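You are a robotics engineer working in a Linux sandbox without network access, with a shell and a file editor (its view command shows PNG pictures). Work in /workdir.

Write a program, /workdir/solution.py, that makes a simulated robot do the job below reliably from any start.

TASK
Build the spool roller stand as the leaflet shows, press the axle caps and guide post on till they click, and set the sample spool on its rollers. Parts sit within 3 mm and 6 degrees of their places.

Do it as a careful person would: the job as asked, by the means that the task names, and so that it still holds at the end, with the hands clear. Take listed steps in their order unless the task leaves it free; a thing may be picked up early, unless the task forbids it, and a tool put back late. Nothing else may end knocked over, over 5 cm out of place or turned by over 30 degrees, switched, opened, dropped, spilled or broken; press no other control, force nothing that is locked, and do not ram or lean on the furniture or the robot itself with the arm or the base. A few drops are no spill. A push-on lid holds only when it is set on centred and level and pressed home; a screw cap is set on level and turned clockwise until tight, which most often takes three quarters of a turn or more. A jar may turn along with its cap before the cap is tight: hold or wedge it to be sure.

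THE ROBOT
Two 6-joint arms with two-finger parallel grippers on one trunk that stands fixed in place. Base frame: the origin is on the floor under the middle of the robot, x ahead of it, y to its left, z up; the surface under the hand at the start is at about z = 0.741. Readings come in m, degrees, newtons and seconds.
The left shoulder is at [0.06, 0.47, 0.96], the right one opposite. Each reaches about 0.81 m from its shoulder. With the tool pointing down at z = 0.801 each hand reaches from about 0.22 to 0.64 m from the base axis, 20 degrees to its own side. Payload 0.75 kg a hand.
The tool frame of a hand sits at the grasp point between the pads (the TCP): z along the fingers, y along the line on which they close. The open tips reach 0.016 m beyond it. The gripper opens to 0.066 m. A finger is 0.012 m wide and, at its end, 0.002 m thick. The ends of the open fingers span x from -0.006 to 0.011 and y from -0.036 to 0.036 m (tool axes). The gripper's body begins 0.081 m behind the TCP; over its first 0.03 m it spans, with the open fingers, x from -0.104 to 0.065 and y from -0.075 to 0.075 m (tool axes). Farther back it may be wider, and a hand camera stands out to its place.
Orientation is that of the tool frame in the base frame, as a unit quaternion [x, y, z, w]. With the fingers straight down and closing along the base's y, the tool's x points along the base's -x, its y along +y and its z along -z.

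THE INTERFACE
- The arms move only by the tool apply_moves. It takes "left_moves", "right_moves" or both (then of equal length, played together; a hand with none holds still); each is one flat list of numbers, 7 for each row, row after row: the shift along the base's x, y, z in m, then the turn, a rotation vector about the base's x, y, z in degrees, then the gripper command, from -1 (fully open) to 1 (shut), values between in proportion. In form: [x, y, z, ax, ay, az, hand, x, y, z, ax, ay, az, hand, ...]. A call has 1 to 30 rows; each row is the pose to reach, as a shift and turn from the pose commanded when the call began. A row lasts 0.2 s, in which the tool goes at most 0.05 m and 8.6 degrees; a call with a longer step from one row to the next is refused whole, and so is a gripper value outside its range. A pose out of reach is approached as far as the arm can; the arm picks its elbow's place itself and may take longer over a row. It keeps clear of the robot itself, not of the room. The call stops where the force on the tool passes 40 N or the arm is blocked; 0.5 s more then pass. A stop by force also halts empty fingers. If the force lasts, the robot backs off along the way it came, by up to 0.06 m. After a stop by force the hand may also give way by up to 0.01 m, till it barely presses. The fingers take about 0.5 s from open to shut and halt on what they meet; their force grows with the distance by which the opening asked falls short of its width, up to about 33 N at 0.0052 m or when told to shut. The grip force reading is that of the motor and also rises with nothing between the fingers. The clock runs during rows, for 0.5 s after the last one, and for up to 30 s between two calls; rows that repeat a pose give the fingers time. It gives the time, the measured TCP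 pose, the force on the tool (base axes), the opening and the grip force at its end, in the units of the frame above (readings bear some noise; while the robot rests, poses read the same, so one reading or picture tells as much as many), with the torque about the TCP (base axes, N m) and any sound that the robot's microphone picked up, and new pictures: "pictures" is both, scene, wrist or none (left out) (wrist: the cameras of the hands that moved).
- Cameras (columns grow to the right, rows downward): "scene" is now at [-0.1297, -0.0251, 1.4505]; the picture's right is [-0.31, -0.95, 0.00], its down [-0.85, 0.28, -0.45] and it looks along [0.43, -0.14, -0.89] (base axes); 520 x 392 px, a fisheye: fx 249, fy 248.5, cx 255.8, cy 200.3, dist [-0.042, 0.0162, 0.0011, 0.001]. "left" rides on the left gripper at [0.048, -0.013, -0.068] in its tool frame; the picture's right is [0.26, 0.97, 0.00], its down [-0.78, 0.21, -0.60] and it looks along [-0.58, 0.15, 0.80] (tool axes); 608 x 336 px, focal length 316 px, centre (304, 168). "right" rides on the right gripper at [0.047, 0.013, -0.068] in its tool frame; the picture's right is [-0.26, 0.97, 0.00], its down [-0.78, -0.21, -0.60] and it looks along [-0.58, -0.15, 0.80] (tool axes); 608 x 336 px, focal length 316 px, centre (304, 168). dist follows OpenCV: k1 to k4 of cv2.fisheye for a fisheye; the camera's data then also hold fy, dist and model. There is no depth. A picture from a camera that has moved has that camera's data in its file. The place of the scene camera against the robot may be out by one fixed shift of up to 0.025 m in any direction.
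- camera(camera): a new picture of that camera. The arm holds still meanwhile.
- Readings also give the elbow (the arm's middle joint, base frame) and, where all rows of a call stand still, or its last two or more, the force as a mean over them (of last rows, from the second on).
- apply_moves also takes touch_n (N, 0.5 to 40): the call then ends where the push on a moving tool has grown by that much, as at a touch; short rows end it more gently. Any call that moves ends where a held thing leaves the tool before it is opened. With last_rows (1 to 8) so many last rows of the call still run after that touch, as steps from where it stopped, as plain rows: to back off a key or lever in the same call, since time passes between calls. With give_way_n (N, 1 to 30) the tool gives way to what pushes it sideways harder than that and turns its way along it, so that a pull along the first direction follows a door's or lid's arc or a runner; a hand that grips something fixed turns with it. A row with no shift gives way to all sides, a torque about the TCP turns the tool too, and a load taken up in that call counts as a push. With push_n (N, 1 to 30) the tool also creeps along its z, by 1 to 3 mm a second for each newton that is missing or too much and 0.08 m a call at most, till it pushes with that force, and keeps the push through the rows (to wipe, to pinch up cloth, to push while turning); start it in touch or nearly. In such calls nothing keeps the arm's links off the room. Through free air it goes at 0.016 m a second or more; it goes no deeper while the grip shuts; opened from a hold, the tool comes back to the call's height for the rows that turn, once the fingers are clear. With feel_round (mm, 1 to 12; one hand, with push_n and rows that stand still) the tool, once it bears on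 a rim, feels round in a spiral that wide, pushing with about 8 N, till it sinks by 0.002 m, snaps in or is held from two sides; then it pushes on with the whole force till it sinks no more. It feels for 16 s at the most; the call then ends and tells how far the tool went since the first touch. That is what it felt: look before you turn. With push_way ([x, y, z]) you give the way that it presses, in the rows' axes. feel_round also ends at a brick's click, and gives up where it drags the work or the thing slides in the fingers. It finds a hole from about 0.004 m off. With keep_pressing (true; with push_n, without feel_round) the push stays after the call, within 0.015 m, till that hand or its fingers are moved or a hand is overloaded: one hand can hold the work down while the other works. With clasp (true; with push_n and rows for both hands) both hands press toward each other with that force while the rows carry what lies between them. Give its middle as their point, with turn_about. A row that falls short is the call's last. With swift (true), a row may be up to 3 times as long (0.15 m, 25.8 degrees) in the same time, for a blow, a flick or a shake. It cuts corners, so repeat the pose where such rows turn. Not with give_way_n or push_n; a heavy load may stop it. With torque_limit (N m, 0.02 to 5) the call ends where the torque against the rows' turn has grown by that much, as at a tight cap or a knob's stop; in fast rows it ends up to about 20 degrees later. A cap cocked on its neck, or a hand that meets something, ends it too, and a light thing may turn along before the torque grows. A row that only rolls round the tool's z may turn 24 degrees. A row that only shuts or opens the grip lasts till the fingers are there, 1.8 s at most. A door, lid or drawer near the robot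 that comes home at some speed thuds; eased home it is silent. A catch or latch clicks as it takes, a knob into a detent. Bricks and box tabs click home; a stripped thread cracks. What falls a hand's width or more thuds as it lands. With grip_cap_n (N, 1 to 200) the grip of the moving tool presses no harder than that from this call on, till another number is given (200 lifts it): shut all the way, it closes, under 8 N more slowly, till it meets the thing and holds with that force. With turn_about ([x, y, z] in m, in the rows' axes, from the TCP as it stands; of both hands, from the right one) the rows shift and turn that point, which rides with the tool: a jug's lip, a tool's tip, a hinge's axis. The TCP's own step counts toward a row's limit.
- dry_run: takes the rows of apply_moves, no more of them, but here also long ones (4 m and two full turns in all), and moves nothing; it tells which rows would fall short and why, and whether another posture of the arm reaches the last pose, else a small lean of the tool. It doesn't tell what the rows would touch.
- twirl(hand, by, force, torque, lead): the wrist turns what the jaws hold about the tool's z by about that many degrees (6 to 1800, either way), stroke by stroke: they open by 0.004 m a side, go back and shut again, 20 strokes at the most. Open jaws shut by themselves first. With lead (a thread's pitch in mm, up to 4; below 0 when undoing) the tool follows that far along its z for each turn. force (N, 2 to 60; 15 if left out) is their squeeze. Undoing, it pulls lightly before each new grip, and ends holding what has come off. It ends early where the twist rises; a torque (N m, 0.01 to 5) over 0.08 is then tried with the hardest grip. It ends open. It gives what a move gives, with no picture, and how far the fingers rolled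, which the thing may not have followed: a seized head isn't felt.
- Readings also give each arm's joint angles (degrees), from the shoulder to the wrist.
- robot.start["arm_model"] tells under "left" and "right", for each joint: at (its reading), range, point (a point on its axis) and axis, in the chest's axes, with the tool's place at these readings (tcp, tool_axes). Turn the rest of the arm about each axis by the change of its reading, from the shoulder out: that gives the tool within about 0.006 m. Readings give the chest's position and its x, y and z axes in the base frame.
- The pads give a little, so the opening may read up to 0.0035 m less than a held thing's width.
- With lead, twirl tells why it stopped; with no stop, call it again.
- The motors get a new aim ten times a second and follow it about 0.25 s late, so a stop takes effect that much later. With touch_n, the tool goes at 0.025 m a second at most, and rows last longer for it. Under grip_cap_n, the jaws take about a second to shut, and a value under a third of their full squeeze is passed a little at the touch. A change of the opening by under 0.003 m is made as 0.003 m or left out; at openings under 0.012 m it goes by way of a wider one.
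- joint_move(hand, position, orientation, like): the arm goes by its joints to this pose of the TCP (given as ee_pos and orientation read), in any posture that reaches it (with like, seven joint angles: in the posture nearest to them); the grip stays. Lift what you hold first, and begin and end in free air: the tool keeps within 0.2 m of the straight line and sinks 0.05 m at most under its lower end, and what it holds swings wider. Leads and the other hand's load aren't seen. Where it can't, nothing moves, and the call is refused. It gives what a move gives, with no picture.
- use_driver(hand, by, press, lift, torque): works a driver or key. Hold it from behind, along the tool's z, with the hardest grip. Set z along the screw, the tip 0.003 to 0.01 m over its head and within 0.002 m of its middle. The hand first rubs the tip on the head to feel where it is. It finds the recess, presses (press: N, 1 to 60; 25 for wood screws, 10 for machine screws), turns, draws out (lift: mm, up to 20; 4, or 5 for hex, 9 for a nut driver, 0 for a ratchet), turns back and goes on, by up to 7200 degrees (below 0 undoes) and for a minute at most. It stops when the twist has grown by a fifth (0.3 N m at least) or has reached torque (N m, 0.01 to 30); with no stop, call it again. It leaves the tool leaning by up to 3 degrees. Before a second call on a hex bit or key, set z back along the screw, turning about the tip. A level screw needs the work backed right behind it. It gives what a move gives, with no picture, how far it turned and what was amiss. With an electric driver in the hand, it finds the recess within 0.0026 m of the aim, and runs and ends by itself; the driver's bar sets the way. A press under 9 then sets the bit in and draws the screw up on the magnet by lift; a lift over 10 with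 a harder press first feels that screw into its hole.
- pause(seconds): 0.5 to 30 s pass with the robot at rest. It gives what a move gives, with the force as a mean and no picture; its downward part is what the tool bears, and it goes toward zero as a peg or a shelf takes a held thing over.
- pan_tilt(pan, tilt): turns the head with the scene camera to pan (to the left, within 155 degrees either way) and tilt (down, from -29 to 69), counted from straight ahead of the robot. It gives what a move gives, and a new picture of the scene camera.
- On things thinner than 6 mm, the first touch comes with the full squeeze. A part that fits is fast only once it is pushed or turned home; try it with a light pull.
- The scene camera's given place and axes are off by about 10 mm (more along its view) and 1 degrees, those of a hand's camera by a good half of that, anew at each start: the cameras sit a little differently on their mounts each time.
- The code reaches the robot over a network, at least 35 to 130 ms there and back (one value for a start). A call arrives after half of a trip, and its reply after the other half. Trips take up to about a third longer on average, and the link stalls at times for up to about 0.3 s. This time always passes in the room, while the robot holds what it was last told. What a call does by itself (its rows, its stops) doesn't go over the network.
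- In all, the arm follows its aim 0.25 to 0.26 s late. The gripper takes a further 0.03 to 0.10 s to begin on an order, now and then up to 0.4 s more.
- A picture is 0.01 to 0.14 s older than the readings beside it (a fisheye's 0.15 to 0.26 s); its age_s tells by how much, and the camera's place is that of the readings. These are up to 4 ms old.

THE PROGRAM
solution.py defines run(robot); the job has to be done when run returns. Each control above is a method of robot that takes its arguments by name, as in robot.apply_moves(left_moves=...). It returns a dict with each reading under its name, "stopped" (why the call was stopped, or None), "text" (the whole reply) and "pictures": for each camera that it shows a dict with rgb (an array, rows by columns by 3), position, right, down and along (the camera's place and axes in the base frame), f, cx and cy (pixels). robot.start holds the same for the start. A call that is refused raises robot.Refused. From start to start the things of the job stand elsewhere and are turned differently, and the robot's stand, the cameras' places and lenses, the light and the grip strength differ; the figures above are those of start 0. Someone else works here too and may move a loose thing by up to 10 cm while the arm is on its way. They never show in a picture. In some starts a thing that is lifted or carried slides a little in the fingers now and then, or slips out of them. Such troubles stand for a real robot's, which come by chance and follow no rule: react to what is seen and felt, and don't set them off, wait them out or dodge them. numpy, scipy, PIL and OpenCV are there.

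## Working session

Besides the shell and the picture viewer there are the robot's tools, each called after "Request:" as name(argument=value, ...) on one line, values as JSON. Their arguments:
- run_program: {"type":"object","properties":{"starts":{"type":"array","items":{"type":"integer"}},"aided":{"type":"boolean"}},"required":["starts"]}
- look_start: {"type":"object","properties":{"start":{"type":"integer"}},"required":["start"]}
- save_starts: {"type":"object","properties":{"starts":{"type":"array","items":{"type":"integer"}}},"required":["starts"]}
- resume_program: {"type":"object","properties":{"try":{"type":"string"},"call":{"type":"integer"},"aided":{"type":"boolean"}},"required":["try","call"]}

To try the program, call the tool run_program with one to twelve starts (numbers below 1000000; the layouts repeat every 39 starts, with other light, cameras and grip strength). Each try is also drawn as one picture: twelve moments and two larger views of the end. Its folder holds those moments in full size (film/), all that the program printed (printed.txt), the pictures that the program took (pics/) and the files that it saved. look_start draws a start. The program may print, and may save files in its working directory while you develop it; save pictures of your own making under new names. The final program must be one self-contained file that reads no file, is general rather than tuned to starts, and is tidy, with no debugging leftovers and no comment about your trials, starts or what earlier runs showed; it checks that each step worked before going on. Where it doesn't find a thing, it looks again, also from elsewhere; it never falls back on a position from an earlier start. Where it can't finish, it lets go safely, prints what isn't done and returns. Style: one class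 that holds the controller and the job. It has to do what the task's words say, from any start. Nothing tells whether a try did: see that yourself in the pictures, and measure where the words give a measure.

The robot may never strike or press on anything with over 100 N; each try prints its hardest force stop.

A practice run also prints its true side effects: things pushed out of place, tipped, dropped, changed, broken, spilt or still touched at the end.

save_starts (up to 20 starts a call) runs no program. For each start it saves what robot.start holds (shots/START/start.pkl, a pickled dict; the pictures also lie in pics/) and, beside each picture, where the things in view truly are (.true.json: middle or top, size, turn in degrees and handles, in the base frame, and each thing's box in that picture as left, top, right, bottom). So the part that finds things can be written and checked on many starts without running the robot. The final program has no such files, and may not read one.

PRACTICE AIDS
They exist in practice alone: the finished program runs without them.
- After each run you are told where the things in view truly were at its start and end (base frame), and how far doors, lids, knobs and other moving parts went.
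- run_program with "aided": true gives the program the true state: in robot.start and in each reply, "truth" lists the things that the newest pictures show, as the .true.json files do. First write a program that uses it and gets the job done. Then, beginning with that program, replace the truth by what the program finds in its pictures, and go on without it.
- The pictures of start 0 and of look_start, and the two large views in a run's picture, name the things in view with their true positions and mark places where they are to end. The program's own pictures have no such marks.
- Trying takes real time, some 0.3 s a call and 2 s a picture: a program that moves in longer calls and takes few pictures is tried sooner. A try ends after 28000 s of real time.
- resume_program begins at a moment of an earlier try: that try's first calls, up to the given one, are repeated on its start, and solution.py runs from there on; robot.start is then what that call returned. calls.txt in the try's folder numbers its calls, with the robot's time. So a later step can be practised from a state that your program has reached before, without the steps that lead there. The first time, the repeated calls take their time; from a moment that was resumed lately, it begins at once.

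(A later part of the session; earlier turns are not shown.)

```bash
cd /workdir && cat >> tools/exlib.py <<'E'
def fk(h,q):
    q=np.radians(q); R=Rot.from_euler('ZY',q[:2]); p=SH[h]+R.apply([.06,0,.3]); R=Rot.from_euler('ZY',[q[0],q[1]+q[2]]); p=p+R.apply([0,0,.3])
    R=R*Rot.from_euler('ZYZ',q[3:]); return p+R.apply([0,0,.1997]),R
def jsend(s,h,qs,tag=None,**kw):
    p0,R0=s.cmd[h]; rows=[]
    for q in qs:
        p,R=fk(h,q); rows+=[*(p-p0),*(R*R0.inv()).as_rotvec(degrees=True),s.g[h]]
    s.last=s.r.apply_moves(**{h+'_moves':[float(x) for x in rows]},**kw); s.cmd[h]=[p,R]
    if s.last['stopped']: print('STOP',s.last['stopped'])
    rec(s,h,tag)
def rec(s,h,tag): s.log.append((tag,h,ik(h,*s.cmd[h]),dict(s.last)))
def sync(s,h,p,R):
    s.last=s.r.joint_move(hand=h,position=[float(x) for x in p],orientation=[float(x) for x in R.as_quat()],like=s.last[h+'_joint angles']); s.cmd[h]=[np.array(p),R]; rec(s,h,'sync')
E
cat > tools/e1.py <<'E'
def run(robot):
    e=Ex(robot); h='right'
    e.go('left',[0.33,0.35,1.05],DOWN)
    P=np.array([0.40,-0.04,0.82]); R=ry(-20)*DOWN
    e.go(h,g=1)
    sync(e,h,P+[0,0,0.08],R); print(e.last['text'][-500:], e.last['time'])
    e.go(h,P,R); rec(e,h,'arrive')
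    q0=ik(h,P,R)
    sg=np.array([1,1,-1,1,1,1])
    for d in list(np.arange(0,2.5,0.25))+list(np.arange(2.5,-2.5,-0.25))+list(np.arange(-2.5,-0.5,0.25))+list(np.arange(-0.5,0.5,0.05)):
        jsend(e,h,[q0+d*sg],'stair')
    for d in (2,-2,2,-2):
        jsend(e,h,[q0+d*sg],'jump'); jsend(e,h,[q0+d*sg],'hold'); jsend(e,h,[q0+d*sg]*3,'hold')
    R=rz(50)*ry(-35)*DOWN
    e.go(h,P,R)
    for z in (0.77,0.75,0.74,0.73,0.72,0.71,0.70,0.68,0.70,0.72,0.74,0.76,0.78):
        e.go(h,[P[0],P[1],z],R,v=0.005,hold=3); rec(e,h,'press')
    print(robot.dry_run(right_moves=[0.5,0,0,0,0,0,1]))
    e.save()
E
cat tools/exlib.py tools/e1.py > solution.py
cat > tools/an1.py <<'E'
import sys; sys.path.insert(0,'/workdir/tools')
from exlib import *
np.set_printoptions(precision=2,formatter={'float':lambda x:'%5.2f'%x})
def jac(h,q):
    p,R=fk(h,q); J=[]
    for k in range(6):
        a,b=fk(h,q+np.eye(6)[k]*.01); J.append(np.r_[a-p,(b*R.inv()).as_rotvec()]/np.radians(.01))
    return np.array(J).T
def meas(h,r):
    q=np.delete(r[h+'_joint angles'],2)*(1 if h=='right' else np.array([-1,1,1,-1,1,-1]))
    p,R=fk(h,q); e=np.r_[r[h+'_ee_pos']-p,(Rot.from_quat(r[h+'_orientation'])*R.inv()).as_rotvec()]
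    W=np.r_[[1/1e-4]*3,[1/np.radians(.06)]*3]; A=np.vstack([jac(h,q)*W[:,None]*np.pi/180,np.eye(6)/.04])
    return q+np.linalg.lstsq(A,np.r_[e*W,np.zeros(6)],rcond=None)[0],e
if __name__=='__main__':
  ims=[]
  for f in sys.argv[1:]:
    L=pickle.load(open(f+'/log.pkl','rb')); print(f); D=[]
    for tag,h,qc,r in L:
        q,e=meas(h,r); tau=jac(h,q).T@np.r_[r.get(h+'_mean force',r[h+'_contact_force']),r[h+'_wrist_torque']]
        if tag!='stair' and f==sys.argv[1] or tag=='sync' or tag=='press' and fk(h,qc)[0][2]<0.69: print(tag.ljust(6),q-qc,tau,np.array(r[h+'_contact_force']),r[h+'_ee_pos'])
        if tag=='stair': D.append((qc,q,e))
    D=np.array(D); print('fk err',D[:,2].mean(0)*1000,D[:,2].std(0)*1000); row=[]
    for j in range(6):
        im=np.full((250,300,3),255,np.uint8)
        for k in range(-2,3): cv2.line(im,(0,125+k*50),(300,125+k*50),(200,200,200))
        pts=np.c_[150+(D[:,0,j]-D[0,0,j])*55,125-(D[:,1,j]-D[:,0,j])*100].astype(np.int32)
        cv2.polylines(im,[pts],False,(0,0,255),1,cv2.LINE_AA); row.append(im)
    ims.append(np.hstack(row))
  cv2.imwrite('v/a.png',np.vstack(ims))
E
```

```text
(no output)
```

Request:
run_program(starts=[7,36,31])

```text
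start 7: the program crashed; ended at 57 s after 66 calls; force stops 0; side effects: none; picture: runs/011_start7/film.png
truly, at the start (base frame, m): roller stand base middle [0.568, -0.018, 0.754], turned 13.0 degrees; blue bearing middle [0.368, 0.198, 0.761], turned -179.0 degrees; blue bearing middle [0.369, 0.126, 0.761], turned -179.0 degrees; blue bearing middle [0.433, 0.199, 0.761], turned -179.0 degrees; blue bearing middle [0.434, 0.127, 0.761], turned -179.0 degrees; flanged roller middle [0.503, 0.164, 0.763], turned -179.0 degrees; flanged roller middle [0.573, 0.164, 0.763], turned -179.0 degrees; steel axle middle [0.423, -0.268, 0.759], turned -2.0 degrees; steel axle middle [0.476, -0.268, 0.759], turned -2.0 degrees; small sample spool middle [0.585, -0.266, 0.815], turned 0.0 degrees; filament guide post middle [0.34, -0.236, 0.775], turned -113.0 degrees; bearing rack middle [0.473, 0.163, 0.752], turned -89.0 degrees; axle rack middle [0.531, -0.266, 0.75], turned -90.0 degrees; planet gear middle [0.562, -0.442, 0.754], turned -76.0 degrees; roller stand leaflet middle [0.808, -0.1, 0.874], turned -82.0 degrees; planet gear middle [0.643, -0.448, 0.754], turned -69.0 degrees
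truly, at the end (base frame, m): roller stand base middle [0.568, -0.018, 0.754], turned 13.0 degrees; blue bearing middle [0.368, 0.198, 0.761], turned -179.0 degrees; blue bearing middle [0.369, 0.126, 0.761], turned -179.0 degrees; blue bearing middle [0.433, 0.199, 0.761], turned -179.0 degrees; blue bearing middle [0.434, 0.127, 0.761], turned -179.0 degrees; flanged roller middle [0.503, 0.164, 0.763], turned -179.0 degrees; flanged roller middle [0.573, 0.164, 0.763], turned -179.0 degrees; steel axle middle [0.423, -0.268, 0.759], turned -2.0 degrees; steel axle middle [0.476, -0.268, 0.759], turned -2.0 degrees; small sample spool middle [0.585, -0.266, 0.815], turned 0.0 degrees; filament guide post middle [0.34, -0.236, 0.775], turned -113.0 degrees; bearing rack middle [0.473, 0.163, 0.752], turned -89.0 degrees; axle rack middle [0.531, -0.266, 0.75], turned -90.0 degrees; blue t-shirt middle [0.411, 0.577, 0.763], its own corners (two of the hem, then the upper outer ends) [[0.364, 0.548, 0.744], [0.414, 0.583, 0.743], [0.451, 0.519, 0.742], [0.355, 0.686, 0.743]], the middle of its top edge [0.452, 0.617, 0.743], 22% lying open; roller stand leaflet middle [0.808, -0.1, 0.874], turned -82.0 degrees
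.7, 0.3, 87.8, 24.3]
left_elbow: [0.059, 0.471, 1.2661]
right_ee_pos: [0.3936, -0.0443, 0.8889]
right_orientation: [-0.005, 0.987, -0.011, 0.162]
right_contact_force: [-4.9, -7.1, 0.5]
right_wrist_torque: [-0.06, 0.07, 0.05]
right_grip_width: 0.0
right_grip_force: 25.8
right_joint angles: [57.9, 35.3, 0.0, 72.7, -18.2, 64.1, 64.1]
right_elbow: [0.1781, -0.2822, 1.17]
chest position: [-0.0, 0.0001, 0.96]
chest axes: [[1.0, 0.0, 0.0], [0.0, 1.0, 0.0], [0.0, 0.0, 1.0]]
head pan, tilt: [-27.5, 44.5] 4.4
Traceback (most recent call last):
  File "solution.py", line 82, in run
    jsend(e,h,[q0+d*sg],'jump'); jsend(e,h,[q0+d*sg],'hold'); jsend(e,h,[q0+d*sg]*3,'hold')
    ~~~~~^^^^^^^^^^^^^^^^^^^^^^
  File "solution.py", line 64, in jsend
    s.last=s.r.apply_moves(**{h+'_moves':[float(x) for x in rows]},**kw); s.cmd[h]=[p,R]
           ~~~~~~~~~~~~~~~^^^^^^^^^^^^^^^^^^^^^^^^^^^^^^^^^^^^^^^^^^^^^^
Refused: row 1 steps farther than a row can; nothing moved

start 36: the program crashed; ended at 52 s after 66 calls; force stops 0; side effects: none; picture: runs/011_start36/film.png
truly, at the start (base frame, m): roller stand base middle [0.573, 0.004, 0.761], turned -178.0 degrees; blue bearing middle [0.441, 0.24, 0.769], turned -164.0 degrees; blue bearing middle [0.461, 0.171, 0.769], turned -164.0 degrees; blue bearing middle [0.503, 0.258, 0.769], turned -164.0 degrees; blue bearing middle [0.523, 0.188, 0.769], turned -164.0 degrees; flanged roller middle [0.581, 0.242, 0.771], turned -164.0 degrees; flanged roller middle [0.648, 0.262, 0.771], turned -164.0 degrees; steel axle middle [0.384, -0.232, 0.767], turned -2.0 degrees; steel axle middle [0.437, -0.232, 0.767], turned -2.0 degrees; small sample spool middle [0.545, -0.228, 0.823], turned 0.0 degrees; filament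 guide post middle [0.377, -0.067, 0.782], turned -68.0 degrees; axle rack middle [0.492, -0.229, 0.758], turned -90.0 degrees; bearing rack middle [0.552, 0.234, 0.759], turned -74.0 degrees; planet gear middle [0.58, -0.392, 0.761], turned -83.0 degrees; ring gear middle [0.478, -0.496, 0.761], turned -90.0 degrees; planet gear middle [0.66, -0.408, 0.761], turned -76.0 degrees
truly, at the end (base frame, m): roller stand base middle [0.573, 0.004, 0.761], turned -178.0 degrees; blue bearing middle [0.441, 0.24, 0.769], turned -164.0 degrees; blue bearing middle [0.461, 0.171, 0.769], turned -164.0 degrees; blue bearing middle [0.503, 0.258, 0.769], turned -164.0 degrees; blue bearing middle [0.523, 0.188, 0.769], turned -164.0 degrees; flanged roller middle [0.581, 0.242, 0.771], turned -164.0 degrees; flanged roller middle [0.648, 0.262, 0.771], turned -164.0 degrees; steel axle middle [0.384, -0.232, 0.767], turned -2.0 degrees; steel axle middle [0.437, -0.232, 0.767], turned -2.0 degrees; small sample spool middle [0.545, -0.228, 0.823], turned 0.0 degrees; filament guide post middle [0.388, -0.095, 0.757], turned -68.0 degrees; axle rack middle [0.492, -0.229, 0.758], turned -90.0 degrees; bearing rack middle [0.552, 0.234, 0.759], turned -74.0 degrees; planet gear middle [0.58, -0.392, 0.761], turned -83.0 degrees
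0.2, 87.0, 23.9]
left_elbow: [0.0581, 0.4709, 1.2659]
right_ee_pos: [0.3934, -0.0443, 0.8886]
right_orientation: [-0.007, 0.987, -0.013, 0.163]
right_contact_force: [-4.5, -8.2, -0.2]
right_wrist_torque: [-0.08, 0.08, 0.04]
right_grip_width: 0.0
right_grip_force: 24.0
right_joint angles: [57.9, 35.4, 0.0, 72.6, -18.3, 64.3, 64.0]
right_elbow: [0.178, -0.282, 1.1699]
chest position: [0.0001, 0.0, 0.9599]
chest axes: [[1.0, 0.0, 0.0], [0.0, 1.0, 0.0], [0.0, 0.0, 1.0]]
head pan, tilt: [-24.6, 62.5] 3.6
Traceback (most recent call last):
  File "solution.py", line 82, in run
    jsend(e,h,[q0+d*sg],'jump'); jsend(e,h,[q0+d*sg],'hold'); jsend(e,h,[q0+d*sg]*3,'hold')
    ~~~~~^^^^^^^^^^^^^^^^^^^^^^
  File "solution.py", line 64, in jsend
    s.last=s.r.apply_moves(**{h+'_moves':[float(x) for x in rows]},**kw); s.cmd[h]=[p,R]
           ~~~~~~~~~~~~~~~^^^^^^^^^^^^^^^^^^^^^^^^^^^^^^^^^^^^^^^^^^^^^^
Refused: row 1 steps farther than a row can; nothing moved

start 31: the program crashed; ended at 53 s after 66 calls; force stops 0; side effects: none; picture: runs/011_start31/film.png
truly, at the start (base frame, m): roller stand base middle [0.554, -0.081, 0.756], turned 93.0 degrees; blue bearing middle [0.38, 0.199, 0.764], turned 177.0 degrees; blue bearing middle [0.377, 0.127, 0.764], turned 177.0 degrees; blue bearing middle [0.445, 0.195, 0.764], turned 177.0 degrees; blue bearing middle [0.442, 0.124, 0.764], turned 177.0 degrees; flanged roller middle [0.514, 0.156, 0.766], turned 177.0 degrees; flanged roller middle [0.584, 0.153, 0.766], turned 177.0 degrees; steel axle middle [0.355, -0.253, 0.762], turned 2.0 degrees; steel axle middle [0.408, -0.25, 0.762], turned 2.0 degrees; small sample spool middle [0.516, -0.241, 0.818], turned 3.0 degrees; filament guide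 post middle [0.269, -0.222, 0.777], turned -79.0 degrees; bearing rack middle [0.484, 0.158, 0.754], turned -93.0 degrees; axle rack middle [0.463, -0.244, 0.753], turned -87.0 degrees; roller stand leaflet middle [0.756, -0.022, 0.876], turned -85.0 degrees
truly, at the end (base frame, m): roller stand base middle [0.554, -0.081, 0.756], turned 93.0 degrees; blue bearing middle [0.38, 0.199, 0.764], turned 177.0 degrees; blue bearing middle [0.377, 0.127, 0.764], turned 177.0 degrees; blue bearing middle [0.445, 0.195, 0.764], turned 177.0 degrees; blue bearing middle [0.442, 0.124, 0.764], turned 177.0 degrees; flanged roller middle [0.514, 0.156, 0.766], turned 177.0 degrees; flanged roller middle [0.584, 0.153, 0.766], turned 177.0 degrees; steel axle middle [0.355, -0.253, 0.762], turned 2.0 degrees; steel axle middle [0.408, -0.25, 0.762], turned 2.0 degrees; small sample spool middle [0.516, -0.241, 0.818], turned 3.0 degrees; filament guide post middle [0.269, -0.222, 0.777], turned -79.0 degrees; bearing rack middle [0.484, 0.158, 0.754], turned -93.0 degrees; axle rack middle [0.463, -0.244, 0.753], turned -87.0 degrees; roller stand leaflet middle [0.756, -0.022, 0.876], turned -85.0 degrees; blue t-shirt middle [0.428, 0.575, 0.766], its own corners (two of the hem, then the upper outer ends) [[0.379, 0.55, 0.747], [0.432, 0.581, 0.745], [0.463, 0.515, 0.745], [0.381, 0.689, 0.745]], the middle of its top edge [0.472, 0.612, 0.746], 22% lying open
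.4, 87.7, 23.6]
left_elbow: [0.059, 0.4711, 1.2662]
right_ee_pos: [0.3971, -0.0461, 0.8898]
right_orientation: [0.0, 0.987, -0.012, 0.163]
right_contact_force: [-3.5, -7.2, -0.1]
right_wrist_torque: [-0.02, 0.08, 0.05]
right_grip_width: 0.0
right_grip_force: 21.7
right_joint angles: [57.5, 35.4, 0.0, 72.3, -18.2, 64.3, 64.3]
right_elbow: [0.179, -0.2831, 1.1698]
chest position: [-0.0001, -0.0001, 0.9599]
chest axes: [[1.0, 0.0, 0.0], [0.0, 1.0, 0.0], [0.0, 0.0, 1.0]]
head pan, tilt: [16.3, 42.0] 4.7
Traceback (most recent call last):
  File "solution.py", line 82, in run
    jsend(e,h,[q0+d*sg],'jump'); jsend(e,h,[q0+d*sg],'hold'); jsend(e,h,[q0+d*sg]*3,'hold')
    ~~~~~^^^^^^^^^^^^^^^^^^^^^^
  File "solution.py", line 64, in jsend
    s.last=s.r.apply_moves(**{h+'_moves':[float(x) for x in rows]},**kw); s.cmd[h]=[p,R]
           ~~~~~~~~~~~~~~~^^^^^^^^^^^^^^^^^^^^^^^^^^^^^^^^^^^^^^^^^^^^^^
Refused: row 1 steps farther than a row can; nothing moved
```

```bash
cd /workdir; python3 tools/an1.py $(ls -d runs/* | tail -3)
```

```text
Traceback (most recent call last):
  File "/workdir/tools/an1.py", line 17, in <module>
    L=pickle.load(open(f+'/log.pkl','rb')); print(f); D=[]
                  ~~~~^^^^^^^^^^^^^^^^^^^
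FileNotFoundError: [Errno 2] No such file or directory: 'runs/011_start31/log.pkl'
```

View /workdir/v/a.png

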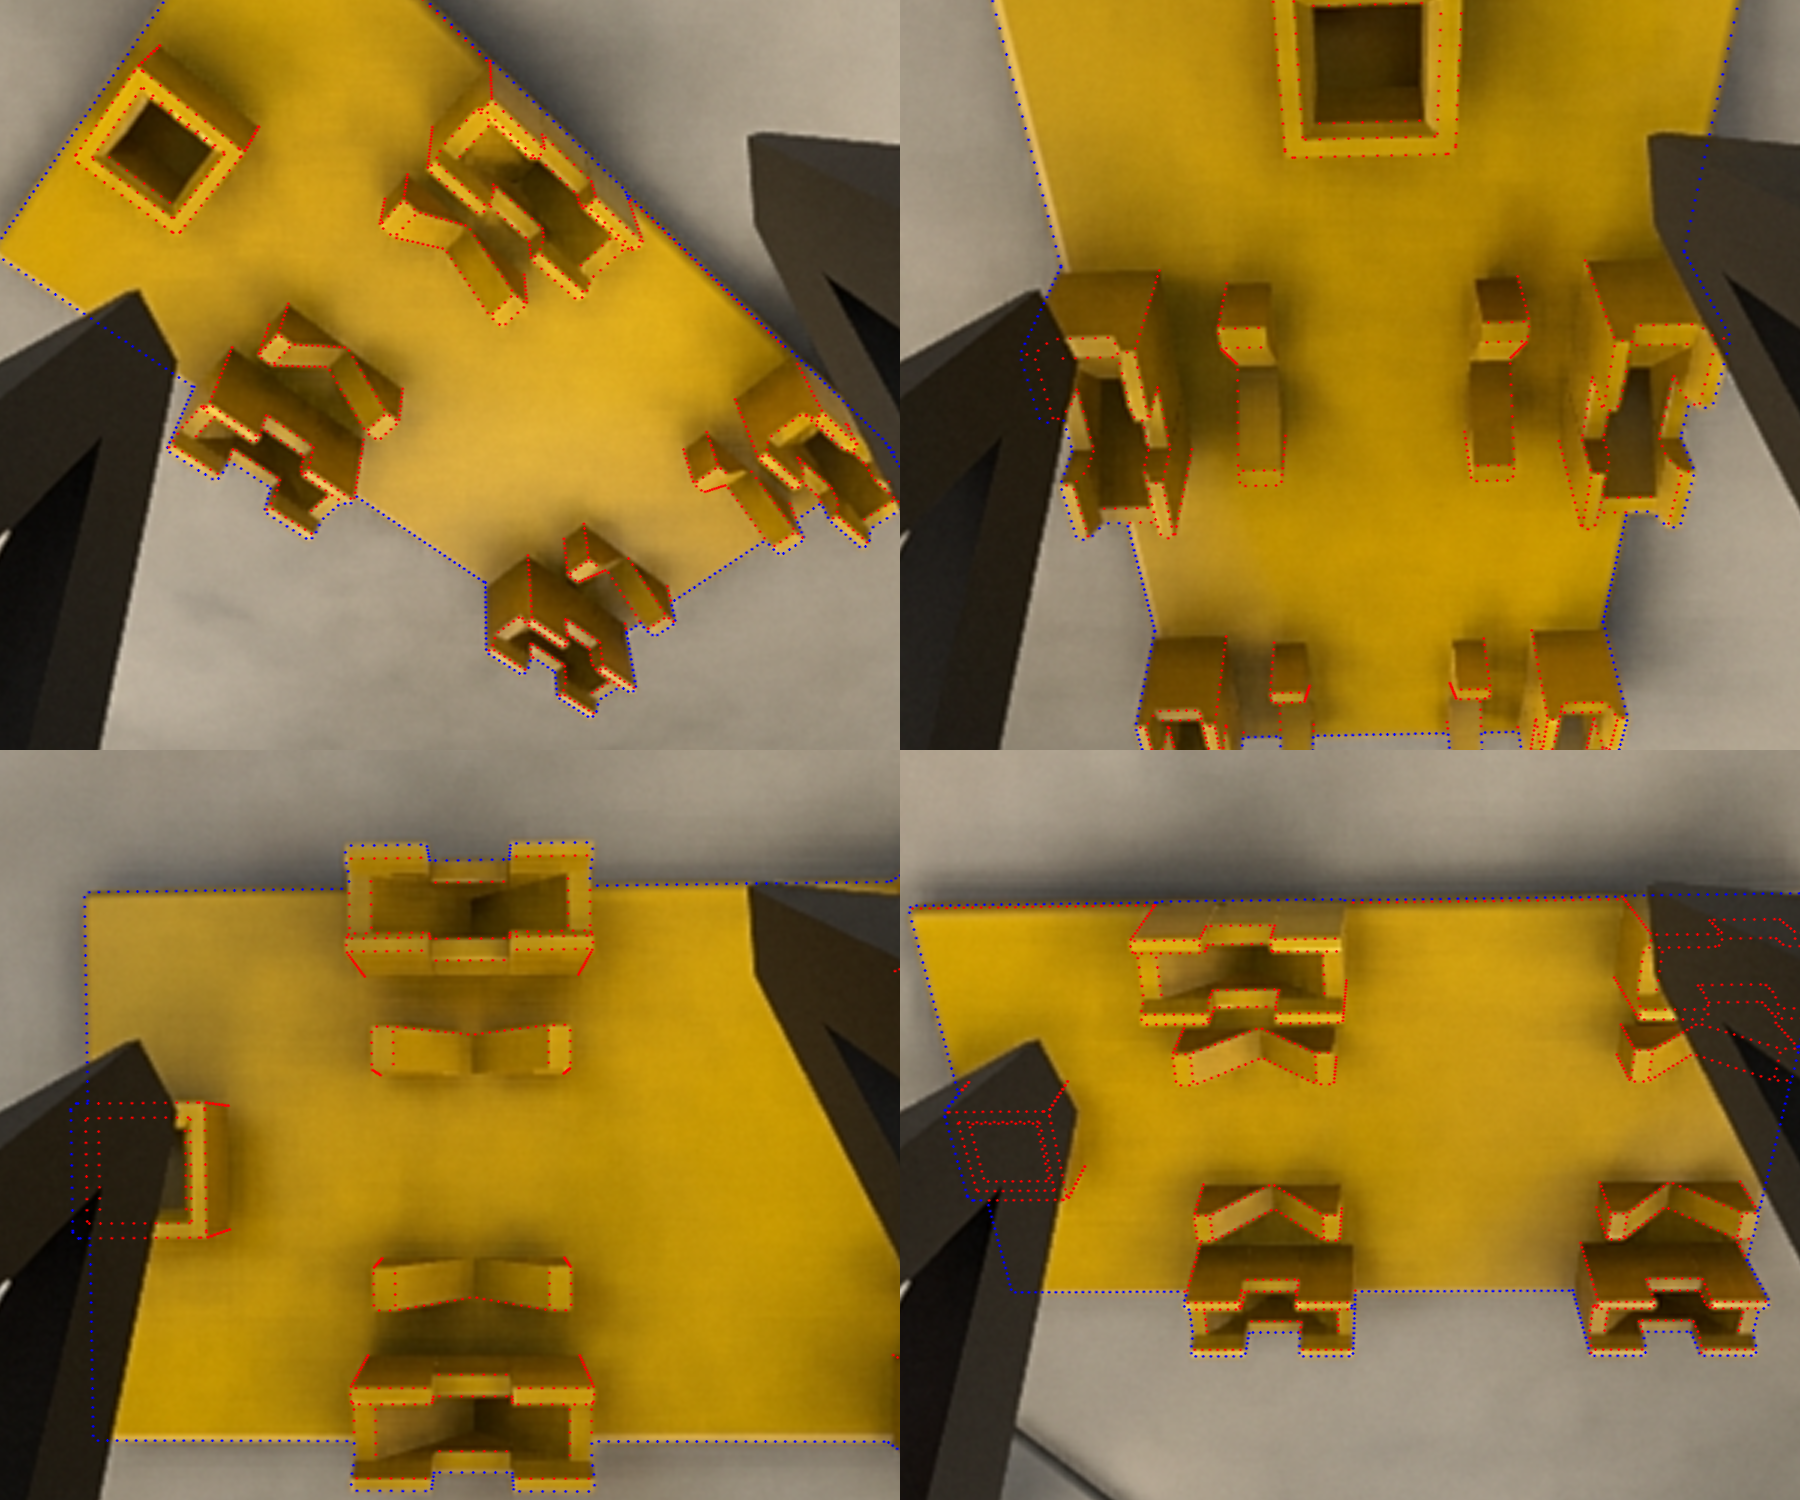

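```bash
cd /workdir && sed -i "s/jsend(e,h,\[q0+d\*sg\],'jump')/jsend(e,h,[q0,q0+d*sg],'jump')/; s/; print(e.last\['text'\]\[-500:\], e.last\['time'\])//" tools/e1.py && cat tools/exlib.py tools/e1.py > solution.py; rm v/a.png
```

```text
(no output)
```

Request:
run_program(starts=[7,46,31])

```text
start 7: the program ran to its end; ended at 95 s after 89 calls; force stops 9, the hardest at 46 N; side effects: none; picture: runs/012_start7/film.png
truly, at the start (base frame, m): roller stand base middle [0.568, -0.018, 0.754], turned 13.0 degrees; blue bearing middle [0.368, 0.198, 0.761], turned -179.0 degrees; blue bearing middle [0.369, 0.126, 0.761], turned -179.0 degrees; blue bearing middle [0.433, 0.199, 0.761], turned -179.0 degrees; blue bearing middle [0.434, 0.127, 0.761], turned -179.0 degrees; flanged roller middle [0.503, 0.164, 0.763], turned -179.0 degrees; flanged roller middle [0.573, 0.164, 0.763], turned -179.0 degrees; steel axle middle [0.423, -0.268, 0.759], turned -2.0 degrees; steel axle middle [0.476, -0.268, 0.759], turned -2.0 degrees; small sample spool middle [0.585, -0.266, 0.815], turned 0.0 degrees; filament guide post middle [0.34, -0.236, 0.775], turned -113.0 degrees; bearing rack middle [0.473, 0.163, 0.752], turned -89.0 degrees; axle rack middle [0.531, -0.266, 0.75], turned -90.0 degrees; planet gear middle [0.562, -0.442, 0.754], turned -76.0 degrees; roller stand leaflet middle [0.808, -0.1, 0.874], turned -82.0 degrees; planet gear middle [0.643, -0.448, 0.754], turned -69.0 degrees
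truly, at the end (base frame, m): roller stand base middle [0.568, -0.018, 0.754], turned 13.0 degrees; blue bearing middle [0.368, 0.198, 0.761], turned -179.0 degrees; blue bearing middle [0.369, 0.126, 0.761], turned -179.0 degrees; blue bearing middle [0.433, 0.199, 0.761], turned -179.0 degrees; blue bearing middle [0.434, 0.127, 0.761], turned -179.0 degrees; flanged roller middle [0.503, 0.164, 0.763], turned -179.0 degrees; flanged roller middle [0.573, 0.164, 0.763], turned -179.0 degrees; steel axle middle [0.423, -0.268, 0.759], turned -2.0 degrees; small sample spool middle [0.585, -0.266, 0.815], turned 0.0 degrees; filament guide post middle [0.34, -0.236, 0.775], turned -113.0 degrees; bearing rack middle [0.473, 0.163, 0.752], turned -89.0 degrees; axle rack middle [0.531, -0.266, 0.75], turned -90.0 degrees; blue t-shirt middle [0.411, 0.577, 0.763], its own corners (two of the hem, then the upper outer ends) [[0.364, 0.548, 0.744], [0.414, 0.583, 0.743], [0.451, 0.519, 0.742], [0.355, 0.686, 0.743]], the middle of its top edge [0.452, 0.617, 0.743], 22% lying open; roller stand leaflet middle [0.808, -0.1, 0.874], turned -82.0 degrees
STOP stopped in row 6 (right hand): the force on the tool passed its limit at 46 N (the readings are from after the stop); the commanded pose is now the measured one []
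STOP stopped in row 6 (right hand): the force on the tool passed its limit at 46 N (the readings are from after the stop); the commanded pose is now the measured one []
STOP stopped in row 6 (right hand): the force on the tool passed its limit at 44 N (the readings are from after the stop); the commanded pose is now the measured one []
STOP stopped in row 6 (right hand): the force on the tool passed its limit at 45 N (the readings are from after the stop); the commanded pose is now the measured one []
STOP stopped in row 6 (right hand): the force on the tool passed its limit at 45 N (the readings are from after the stop); the commanded pose is now the measured one []
STOP stopped in row 6 (right hand): the force on the tool passed its limit at 45 N (the readings are from after the stop); the commanded pose is now the measured one []
STOP stopped in row 6 (right hand): the force on the tool passed its limit at 44 N (the readings are from after the stop); the commanded pose is now the measured one []
STOP stopped in row 7 (right hand): the force on the tool passed its limit at 43 N (the readings are from after the stop); the commanded pose is now the measured one []
STOP stopped in row 7 (right hand): the force on the tool passed its limit at 42 N (the readings are from after the stop); the commanded pose is now the measured one []
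{'stopped': None, 'text': 'right hand would fall short: row 1 (row 1: joint 2 at its end (1 is at the shoulder); short by 0.279 m and 0.0 degrees; no clear posture reaches the last pose from here)', 'right hand would fall short': 'row 1 (row 1: joint 2 at its end (1 is at the shoulder); short by 0.279 m and 0.0 degrees; no clear posture reaches the last pose from here)', 'pictures': {}}

start 46: the program ran to its end; ended at 90 s after 89 calls; force stops 8, the hardest at 46 N; side effects: none; picture: runs/012_start46/film.png
truly, at the start (base frame, m): roller stand base middle [0.568, -0.018, 0.752], turned 13.0 degrees; blue bearing middle [0.368, 0.198, 0.76], turned -179.0 degrees; blue bearing middle [0.433, 0.199, 0.76], turned -179.0 degrees; blue bearing middle [0.434, 0.127, 0.76], turned -179.0 degrees; flanged roller middle [0.503, 0.164, 0.762], turned -179.0 degrees; flanged roller middle [0.573, 0.164, 0.762], turned -179.0 degrees; steel axle middle [0.423, -0.268, 0.758], turned -2.0 degrees; steel axle middle [0.476, -0.268, 0.758], turned -2.0 degrees; small sample spool middle [0.585, -0.266, 0.814], turned 0.0 degrees; filament guide post middle [0.34, -0.236, 0.773], turned -113.0 degrees; bearing rack middle [0.473, 0.163, 0.75], turned -89.0 degrees; axle rack middle [0.531, -0.266, 0.749], turned -90.0 degrees
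truly, at the end (base frame, m): roller stand base middle [0.568, -0.018, 0.752], turned 13.0 degrees; blue bearing middle [0.368, 0.198, 0.76], turned -179.0 degrees; blue bearing middle [0.369, 0.126, 0.76], turned -179.0 degrees; blue bearing middle [0.433, 0.199, 0.76], turned -179.0 degrees; blue bearing middle [0.434, 0.127, 0.76], turned -179.0 degrees; flanged roller middle [0.503, 0.164, 0.762], turned -179.0 degrees; flanged roller middle [0.573, 0.164, 0.762], turned -179.0 degrees; steel axle middle [0.423, -0.268, 0.758], turned -2.0 degrees; small sample spool middle [0.585, -0.266, 0.814], turned 0.0 degrees; filament guide post middle [0.34, -0.236, 0.773], turned -113.0 degrees; bearing rack middle [0.473, 0.163, 0.75], turned -89.0 degrees; axle rack middle [0.531, -0.266, 0.749], turned -90.0 degrees; blue t-shirt middle [0.411, 0.577, 0.762], its own corners (two of the hem, then the upper outer ends) [[0.364, 0.548, 0.743], [0.414, 0.583, 0.742], [0.451, 0.519, 0.741], [0.355, 0.686, 0.741]], the middle of its top edge [0.452, 0.617, 0.742], 22% lying open; roller stand leaflet middle [0.808, -0.1, 0.873], turned -82.0 degrees
STOP stopped in row 3 (right hand): the force on the tool passed its limit at 46 N (the readings are from after the stop); the commanded pose is now the measured one []
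STOP stopped in row 7 (right hand): the force on the tool passed its limit at 45 N (the readings are from after the stop); the commanded pose is now the measured one []
STOP stopped in row 7 (right hand): the force on the tool passed its limit at 43 N (the readings are from after the stop); the commanded pose is now the measured one []
STOP stopped in row 7 (right hand): the force on the tool passed its limit at 44 N (the readings are from after the stop); the commanded pose is now the measured one []
STOP stopped in row 7 (right hand): the force on the tool passed its limit at 43 N (the readings are from after the stop); the commanded pose is now the measured one []
STOP stopped in row 7 (right hand): the force on the tool passed its limit at 42 N (the readings are from after the stop); the commanded pose is now the measured one []
STOP stopped in row 7 (right hand): the force on the tool passed its limit at 42 N (the readings are from after the stop); the commanded pose is now the measured one []
STOP stopped in row 9 (right hand): the force on the tool passed its limit at 41 N (the readings are from after the stop); the commanded pose is now the measured one []
{'stopped': None, 'text': 'right hand would fall short: row 1 (row 1: joint 2 at its end (1 is at the shoulder); short by 0.279 m and 0.0 degrees; no clear posture reaches the last pose from here)', 'right hand would fall short': 'row 1 (row 1: joint 2 at its end (1 is at the shoulder); short by 0.279 m and 0.0 degrees; no clear posture reaches the last pose from here)', 'pictures': {}}

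start 31: the program ran to its end; ended at 90 s after 89 calls; force stops 9, the hardest at 48 N; side effects: none; picture: runs/012_start31/film.png
truly, at the start (base frame, m): roller stand base middle [0.554, -0.081, 0.756], turned 93.0 degrees; blue bearing middle [0.38, 0.199, 0.764], turned 177.0 degrees; blue bearing middle [0.377, 0.127, 0.764], turned 177.0 degrees; blue bearing middle [0.445, 0.195, 0.764], turned 177.0 degrees; blue bearing middle [0.442, 0.124, 0.764], turned 177.0 degrees; flanged roller middle [0.514, 0.156, 0.766], turned 177.0 degrees; flanged roller middle [0.584, 0.153, 0.766], turned 177.0 degrees; steel axle middle [0.355, -0.253, 0.762], turned 2.0 degrees; steel axle middle [0.408, -0.25, 0.762], turned 2.0 degrees; small sample spool middle [0.516, -0.241, 0.818], turned 3.0 degrees; filament guide post middle [0.269, -0.222, 0.777], turned -79.0 degrees; bearing rack middle [0.484, 0.158, 0.754], turned -93.0 degrees; axle rack middle [0.463, -0.244, 0.753], turned -87.0 degrees; roller stand leaflet middle [0.756, -0.022, 0.876], turned -85.0 degrees
truly, at the end (base frame, m): roller stand base middle [0.554, -0.081, 0.756], turned 93.0 degrees; blue bearing middle [0.38, 0.199, 0.764], turned 177.0 degrees; blue bearing middle [0.377, 0.127, 0.764], turned 177.0 degrees; blue bearing middle [0.445, 0.195, 0.764], turned 177.0 degrees; blue bearing middle [0.442, 0.124, 0.764], turned 177.0 degrees; flanged roller middle [0.514, 0.156, 0.766], turned 177.0 degrees; flanged roller middle [0.584, 0.153, 0.766], turned 177.0 degrees; steel axle middle [0.355, -0.253, 0.762], turned 2.0 degrees; steel axle middle [0.408, -0.25, 0.762], turned 2.0 degrees; small sample spool middle [0.516, -0.241, 0.818], turned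 3.0 degrees; filament guide post middle [0.269, -0.222, 0.777], turned -79.0 degrees; bearing rack middle [0.484, 0.158, 0.754], turned -93.0 degrees; axle rack middle [0.463, -0.244, 0.753], turned -87.0 degrees; roller stand leaflet middle [0.756, -0.022, 0.876], turned -85.0 degrees; blue t-shirt middle [0.428, 0.575, 0.766], its own corners (two of the hem, then the upper outer ends) [[0.379, 0.55, 0.747], [0.432, 0.581, 0.745], [0.463, 0.515, 0.745], [0.381, 0.689, 0.745]], the middle of its top edge [0.472, 0.612, 0.746], 22% lying open
STOP stopped in row 6 (right hand): the force on the tool passed its limit at 45 N (the readings are from after the stop); the commanded pose is now the measured one []
STOP stopped in row 6 (right hand): the force on the tool passed its limit at 48 N (the readings are from after the stop); the commanded pose is now the measured one []
STOP stopped in row 6 (right hand): the force on the tool passed its limit at 45 N (the readings are from after the stop); the commanded pose is now the measured one []
STOP stopped in row 7 (right hand): the force on the tool passed its limit at 48 N (the readings are from after the stop); the commanded pose is now the measured one []
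STOP stopped in row 7 (right hand): the force on the tool passed its limit at 45 N (the readings are from after the stop); the commanded pose is now the measured one []
STOP stopped in row 6 (right hand): the force on the tool passed its limit at 43 N (the readings are from after the stop); the commanded pose is now the measured one []
STOP stopped in row 6 (right hand): the force on the tool passed its limit at 45 N (the readings are from after the stop); the commanded pose is now the measured one []
STOP stopped in row 7 (right hand): the force on the tool passed its limit at 44 N (the readings are from after the stop); the commanded pose is now the measured one []
STOP stopped in row 8 (right hand): the force on the tool passed its limit at 43 N (the readings are from after the stop); the commanded pose is now the measured one []
{'stopped': None, 'text': 'right hand would fall short: row 1 (row 1: joint 2 at its end (1 is at the shoulder); short by 0.278 m and 0.0 degrees; no clear posture reaches the last pose from here)', 'right hand would fall short': 'row 1 (row 1: joint 2 at its end (1 is at the shoulder); short by 0.278 m and 0.0 degrees; no clear posture reaches the last pose from here)', 'pictures': {}}
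```

```bash
cd /workdir; python3 tools/an1.py $(ls -d runs/* | tail -3)
```

```text
runs/012_start31
sync   [-0.23  0.48  0.89  0.53  0.40 -0.28] [-0.89  0.67  2.32  0.02  1.63 -0.06] [-3.50 -7.20 -0.10] [0.3971, -0.0461, 0.8898]
arrive [-0.20  0.57 -0.35  0.52  0.55 -0.34] [-0.06 -0.91 -0.67 -0.10 -0.12 -0.01] [ 0.60  0.60  1.60] [0.3998, -0.042, 0.8158]
jump   [-0.20  0.27  1.37 -0.05 -0.33 -0.32] [-0.36  0.64  2.48  0.06  1.61 -0.07] [-4.40 -7.40  1.30] [0.3783, -0.0352, 0.7997]
hold   [-0.15  0.37  1.25  0.00 -0.26 -0.24] [-0.66  0.65  2.41 -0.02  1.60 -0.08] [-4.00 -6.70  1.70] [0.3779, -0.0348, 0.7992]
hold   [-0.15  0.37  1.25  0.00 -0.26 -0.24] [-0.48  0.52  2.27 -0.01  1.52 -0.12] [-3.30 -7.80  1.20] [0.3779, -0.0348, 0.7992]
jump   [ 0.30  2.11 -0.14  0.32  0.54  0.36] [ 0.80  0.53 -1.92  0.08 -1.59  0.07] [ 4.40  7.70 -3.30] [0.4122, -0.0564, 0.8114]
hold   [ 0.29  2.08 -0.03  0.31  0.45  0.26] [ 0.58  0.34 -2.10  0.03 -1.65  0.10] [ 5.20  7.90 -2.80] [0.4121, -0.0568, 0.8111]
hold   [ 0.29  2.08 -0.03  0.31  0.45  0.26] [ 0.60  0.25 -2.19  0.01 -1.69  0.10] [ 5.40  7.20 -3.50] [0.4121, -0.0568, 0.8111]
jump   [ 0.07  0.29  1.34 -0.07 -0.27 -0.34] [-0.45  0.92  2.72  0.07  1.69 -0.09] [-4.40 -7.80  0.90] [0.3763, -0.0338, 0.7996]
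hold   [ 0.06  0.45  0.94  0.01  0.11 -0.14] [-0.55  0.63  2.47  0.05  1.62 -0.07] [-4.20 -7.80  2.10] [0.3767, -0.0334, 0.7998]
hold   [ 0.06  0.45  0.94  0.01  0.11 -0.14] [-0.55  0.50  2.33 -0.01  1.56 -0.09] [-3.60 -6.60  0.80] [0.3767, -0.0334, 0.7998]
jump   [ 0.05  2.05  0.25  0.49  0.07  0.26] [ 0.84 -0.18 -2.55  0.07 -1.80  0.11] [ 4.90  8.40 -2.30] [0.413, -0.0581, 0.81]
hold   [ 0.05  2.03  0.32  0.51  0.05  0.16] [ 0.52  0.42 -2.09  0.04 -1.64  0.12] [ 4.30  7.20 -4.60] [0.4128, -0.0583, 0.8098]
hold   [ 0.05  2.03  0.32  0.51  0.05  0.16] [ 0.49  0.17 -2.22  0.00 -1.64  0.12] [ 5.00  7.60 -3.30] [0.4128, -0.0583, 0.8098]
press  [ 0.34  0.50  0.23  0.03  0.48 -0.24] [-0.22 -1.17 -0.58 -0.05 -0.13 -0.04] [-0.10 -0.60  2.00] [0.3948, -0.0419, 0.7631]
press  [-0.00  0.03 -0.10  0.27  0.15 -0.27] [ 0.52 -0.25 -0.06  0.02 -0.08  0.00] [-1.00  0.30  0.50] [0.399, -0.042, 0.7628]
press  [ 0.01  0.02  0.00 -0.43 -0.06  0.38] [-0.08 -1.25 -0.33 -0.01 -0.07  0.00] [-0.70 -1.10  2.80] [0.4003, -0.0396, 0.7626]
press  [ 0.02  0.02 -0.01 -1.05 -0.01  0.99] [-0.25 -1.38 -0.78 -0.03 -0.28 -0.02] [ 0.30 -0.40  2.40] [0.4024, -0.0367, 0.7625]
press  [-0.00  0.04 -0.09  1.23  0.10 -1.23] [ 0.06 -1.16 -0.13 -0.02  0.04 -0.02] [-1.20 -1.30  2.90] [0.4036, -0.0354, 0.7625]
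press  [ 0.03  0.03 -0.08  0.21  0.14 -0.23] [-0.55 -0.89 -0.42 -0.01  0.07  0.01] [ 0.60 -0.70  1.80] [0.4045, -0.0343, 0.7626]
press  [ 0.00  0.01 -0.04  1.04  0.06 -1.10] [ 0.35 -1.57 -0.44 -0.05 -0.12 -0.05] [-1.40 -0.80  3.50] [0.4049, -0.0335, 0.7624]
press  [-0.00  0.03 -0.11  4.73  0.10 -4.70] [-0.04 -0.06  0.05 -0.06  0.12 -0.06] [-0.10 -0.20  0.30] [0.4056, -0.0323, 0.7625]
press  [-0.02  0.02 -0.03  1.35 -0.04 -1.41] [-0.04 -0.30  0.27 -0.02  0.14 -0.02] [-0.90 -1.20  1.20] [0.4059, -0.0315, 0.7625]
press  [ 0.02  0.02 -0.01 -1.74  0.04  1.73] [ 0.30 -0.77  0.57  0.02  0.09  0.02] [-2.70 -2.40  2.80] [0.4063, -0.0311, 0.7625]
press  [ 0.12 -2.00 -0.17 -7.57 -0.88  7.41] [ 0.04 -7.14 -2.26 -0.05 -0.77 -0.03] [-4.30 -5.20 14.90] [0.4059, -0.0306, 0.7623]
press  [ 0.04  0.32 -0.73  0.06 -0.72 -0.18] [ 0.90 -1.08 -2.69  0.04 -1.28  0.03] [ 4.00  6.60 -1.60] [0.4028, -0.0349, 0.7624]
press  [ 0.00  1.10 -0.36  0.37 -0.02 -0.51] [ 0.57  1.27 -0.81  0.02 -0.50 -0.00] [ 2.80  4.30 -4.20] [0.3991, -0.0408, 0.7716]
fk err [-0.07 -0.29  0.26  0.07 -0.78 -0.68] [ 0.31  0.24  0.30  1.07  0.91  1.12]
runs/012_start46
sync   [-0.23  0.37  1.29  0.46  0.07 -0.38] [-0.85  0.46  2.54  0.08  1.89 -0.02] [-4.50 -8.20  0.50] [0.3967, -0.0467, 0.8888]
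fk err [-0.12 -0.27  0.24  0.37 -0.82 -0.61] [ 0.29  0.33  0.33  1.02  0.94  1.05]
runs/012_start7
sync   [ 0.16  0.38  1.25  0.57  0.16 -0.46] [-0.23  0.43  2.36  0.20  1.74 -0.07] [-4.90 -7.10  0.50] [0.3936, -0.0443, 0.8889]
fk err [-0.14 -0.24  0.34  0.26 -0.83 -0.82] [ 0.27  0.28  0.34  1.16  0.87  1.03]
```

View /workdir/v/a.png

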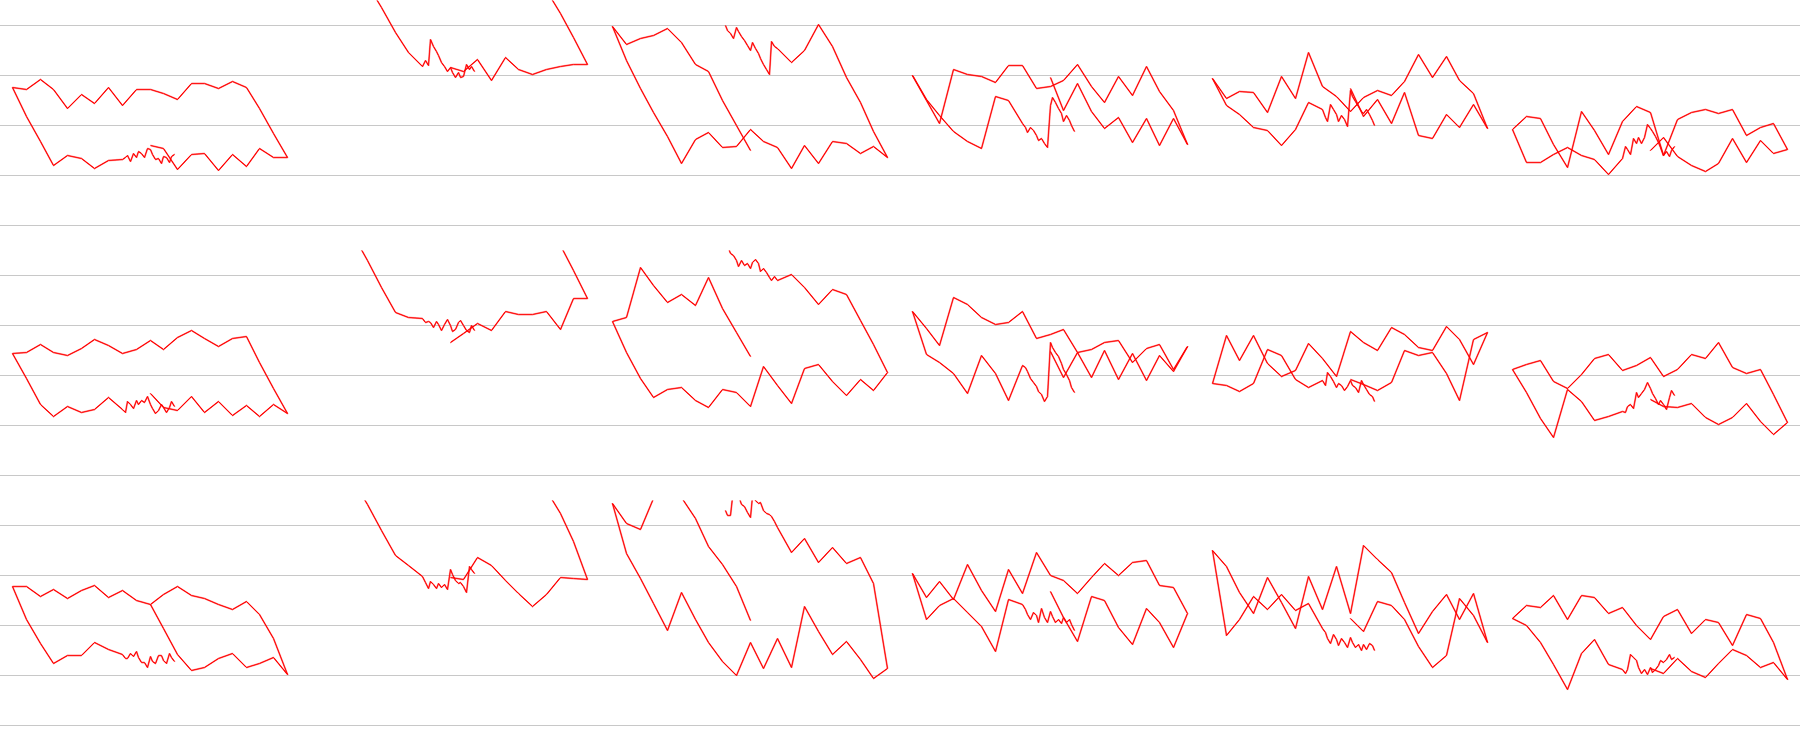

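```bash
cd /workdir && cat > tools/e1.py <<'E'
def run(robot):
    e=Ex(robot); h='right'
    e.go('left',[0.33,0.35,1.05],DOWN)
    P=np.array([0.40,-0.04,0.82]); R=ry(-20)*DOWN
    e.go(h,g=0.6)
    sync(e,h,P+[0,0,0.08],R)
    e.go(h,P,R); rec(e,h,'arrive')
    q0=ik(h,P,R)
    sg=np.array([1,1,-1,1,1,1])
    jsend(e,h,[q0-2*sg],'x')
    for d in np.arange(-0.5,1.5,0.04): jsend(e,h,[q0+d*sg],'fine')
    rng=np.random.default_rng(0)
    b=np.array([0.33,0.85,-0.6,0.25,0.25,0.25])
    for name,amps in (('d1',np.linspace(1.6,0.6,10)),('d2',np.linspace(2.5,0.5,16)),('d3',np.repeat(np.linspace(1.5,0.6,8),2))):
        for k in range(16):
            q=q0+rng.uniform(-.5,.5,6)
            jsend(e,h,[q+b*a*(-1)**(i//(2 if name=='d3' else 1)) for i,a in enumerate(amps)]+[q],name)
    for k in range(16):
        q=q0+rng.uniform(-.5,.5,6); B=sg*(2*abs(b)+1.0)
        jsend(e,h,[q-B*a for a in (0.5,1,1,1,0.5,0.3,0.2,0.1,0.05,0)],'oneside')
    for R in (ry(-20)*DOWN,rx(25)*DOWN):
      e.go(h,P,R); sync(e,h,P,R)
      for z in np.arange(0.772,0.73,-0.003):
        e.go(h,[P[0],P[1],z],R,v=0.005,hold=3); rec(e,h,'press')
        if e.last['stopped']: break
    e.save()
E
cat tools/exlib.py tools/e1.py > solution.py
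cat > tools/an2.py <<'E'
from an1 import *
ims=[]
for f in sys.argv[1:]:
    L=pickle.load(open(f+'/log.pkl','rb')); print(f); D={}
    for tag,h,qc,r in L:
        q,e=meas(h,r); tau=jac(h,q).T@np.r_[r.get(h+'_mean force',r[h+'_contact_force']),r[h+'_wrist_torque']]
        if tag=='press': print(tag.ljust(6),q-qc,tau,np.array(r.get(h+'_mean force',[0])),r[h+'_ee_pos'])
        D.setdefault(tag,[]).append((qc,q,np.r_[(fk(h,q)[0]-fk(h,qc)[0])*1000,0,0,0]))
    for k in ('d1','d2','d3','oneside'):
        d=np.array(D[k]); print(k,(d[:,1]-d[:,0]).mean(0),(d[:,1]-d[:,0]).std(0),d[:,2,:3].std(0))
    d=np.array(D['fine']); row=[]
    for j in range(6):
        im=np.full((250,250,3),255,np.uint8)
        pts=np.c_[np.arange(len(d))*5,245-abs(d[:,1,j]-d[0,1,j])*110].astype(np.int32)
        cv2.polylines(im,[pts],False,(0,0,255),1,cv2.LINE_AA); row.append(im)
    ims.append(np.hstack(row))
cv2.imwrite('v/a.png',np.vstack(ims))
E
```

```text
(no output)
```

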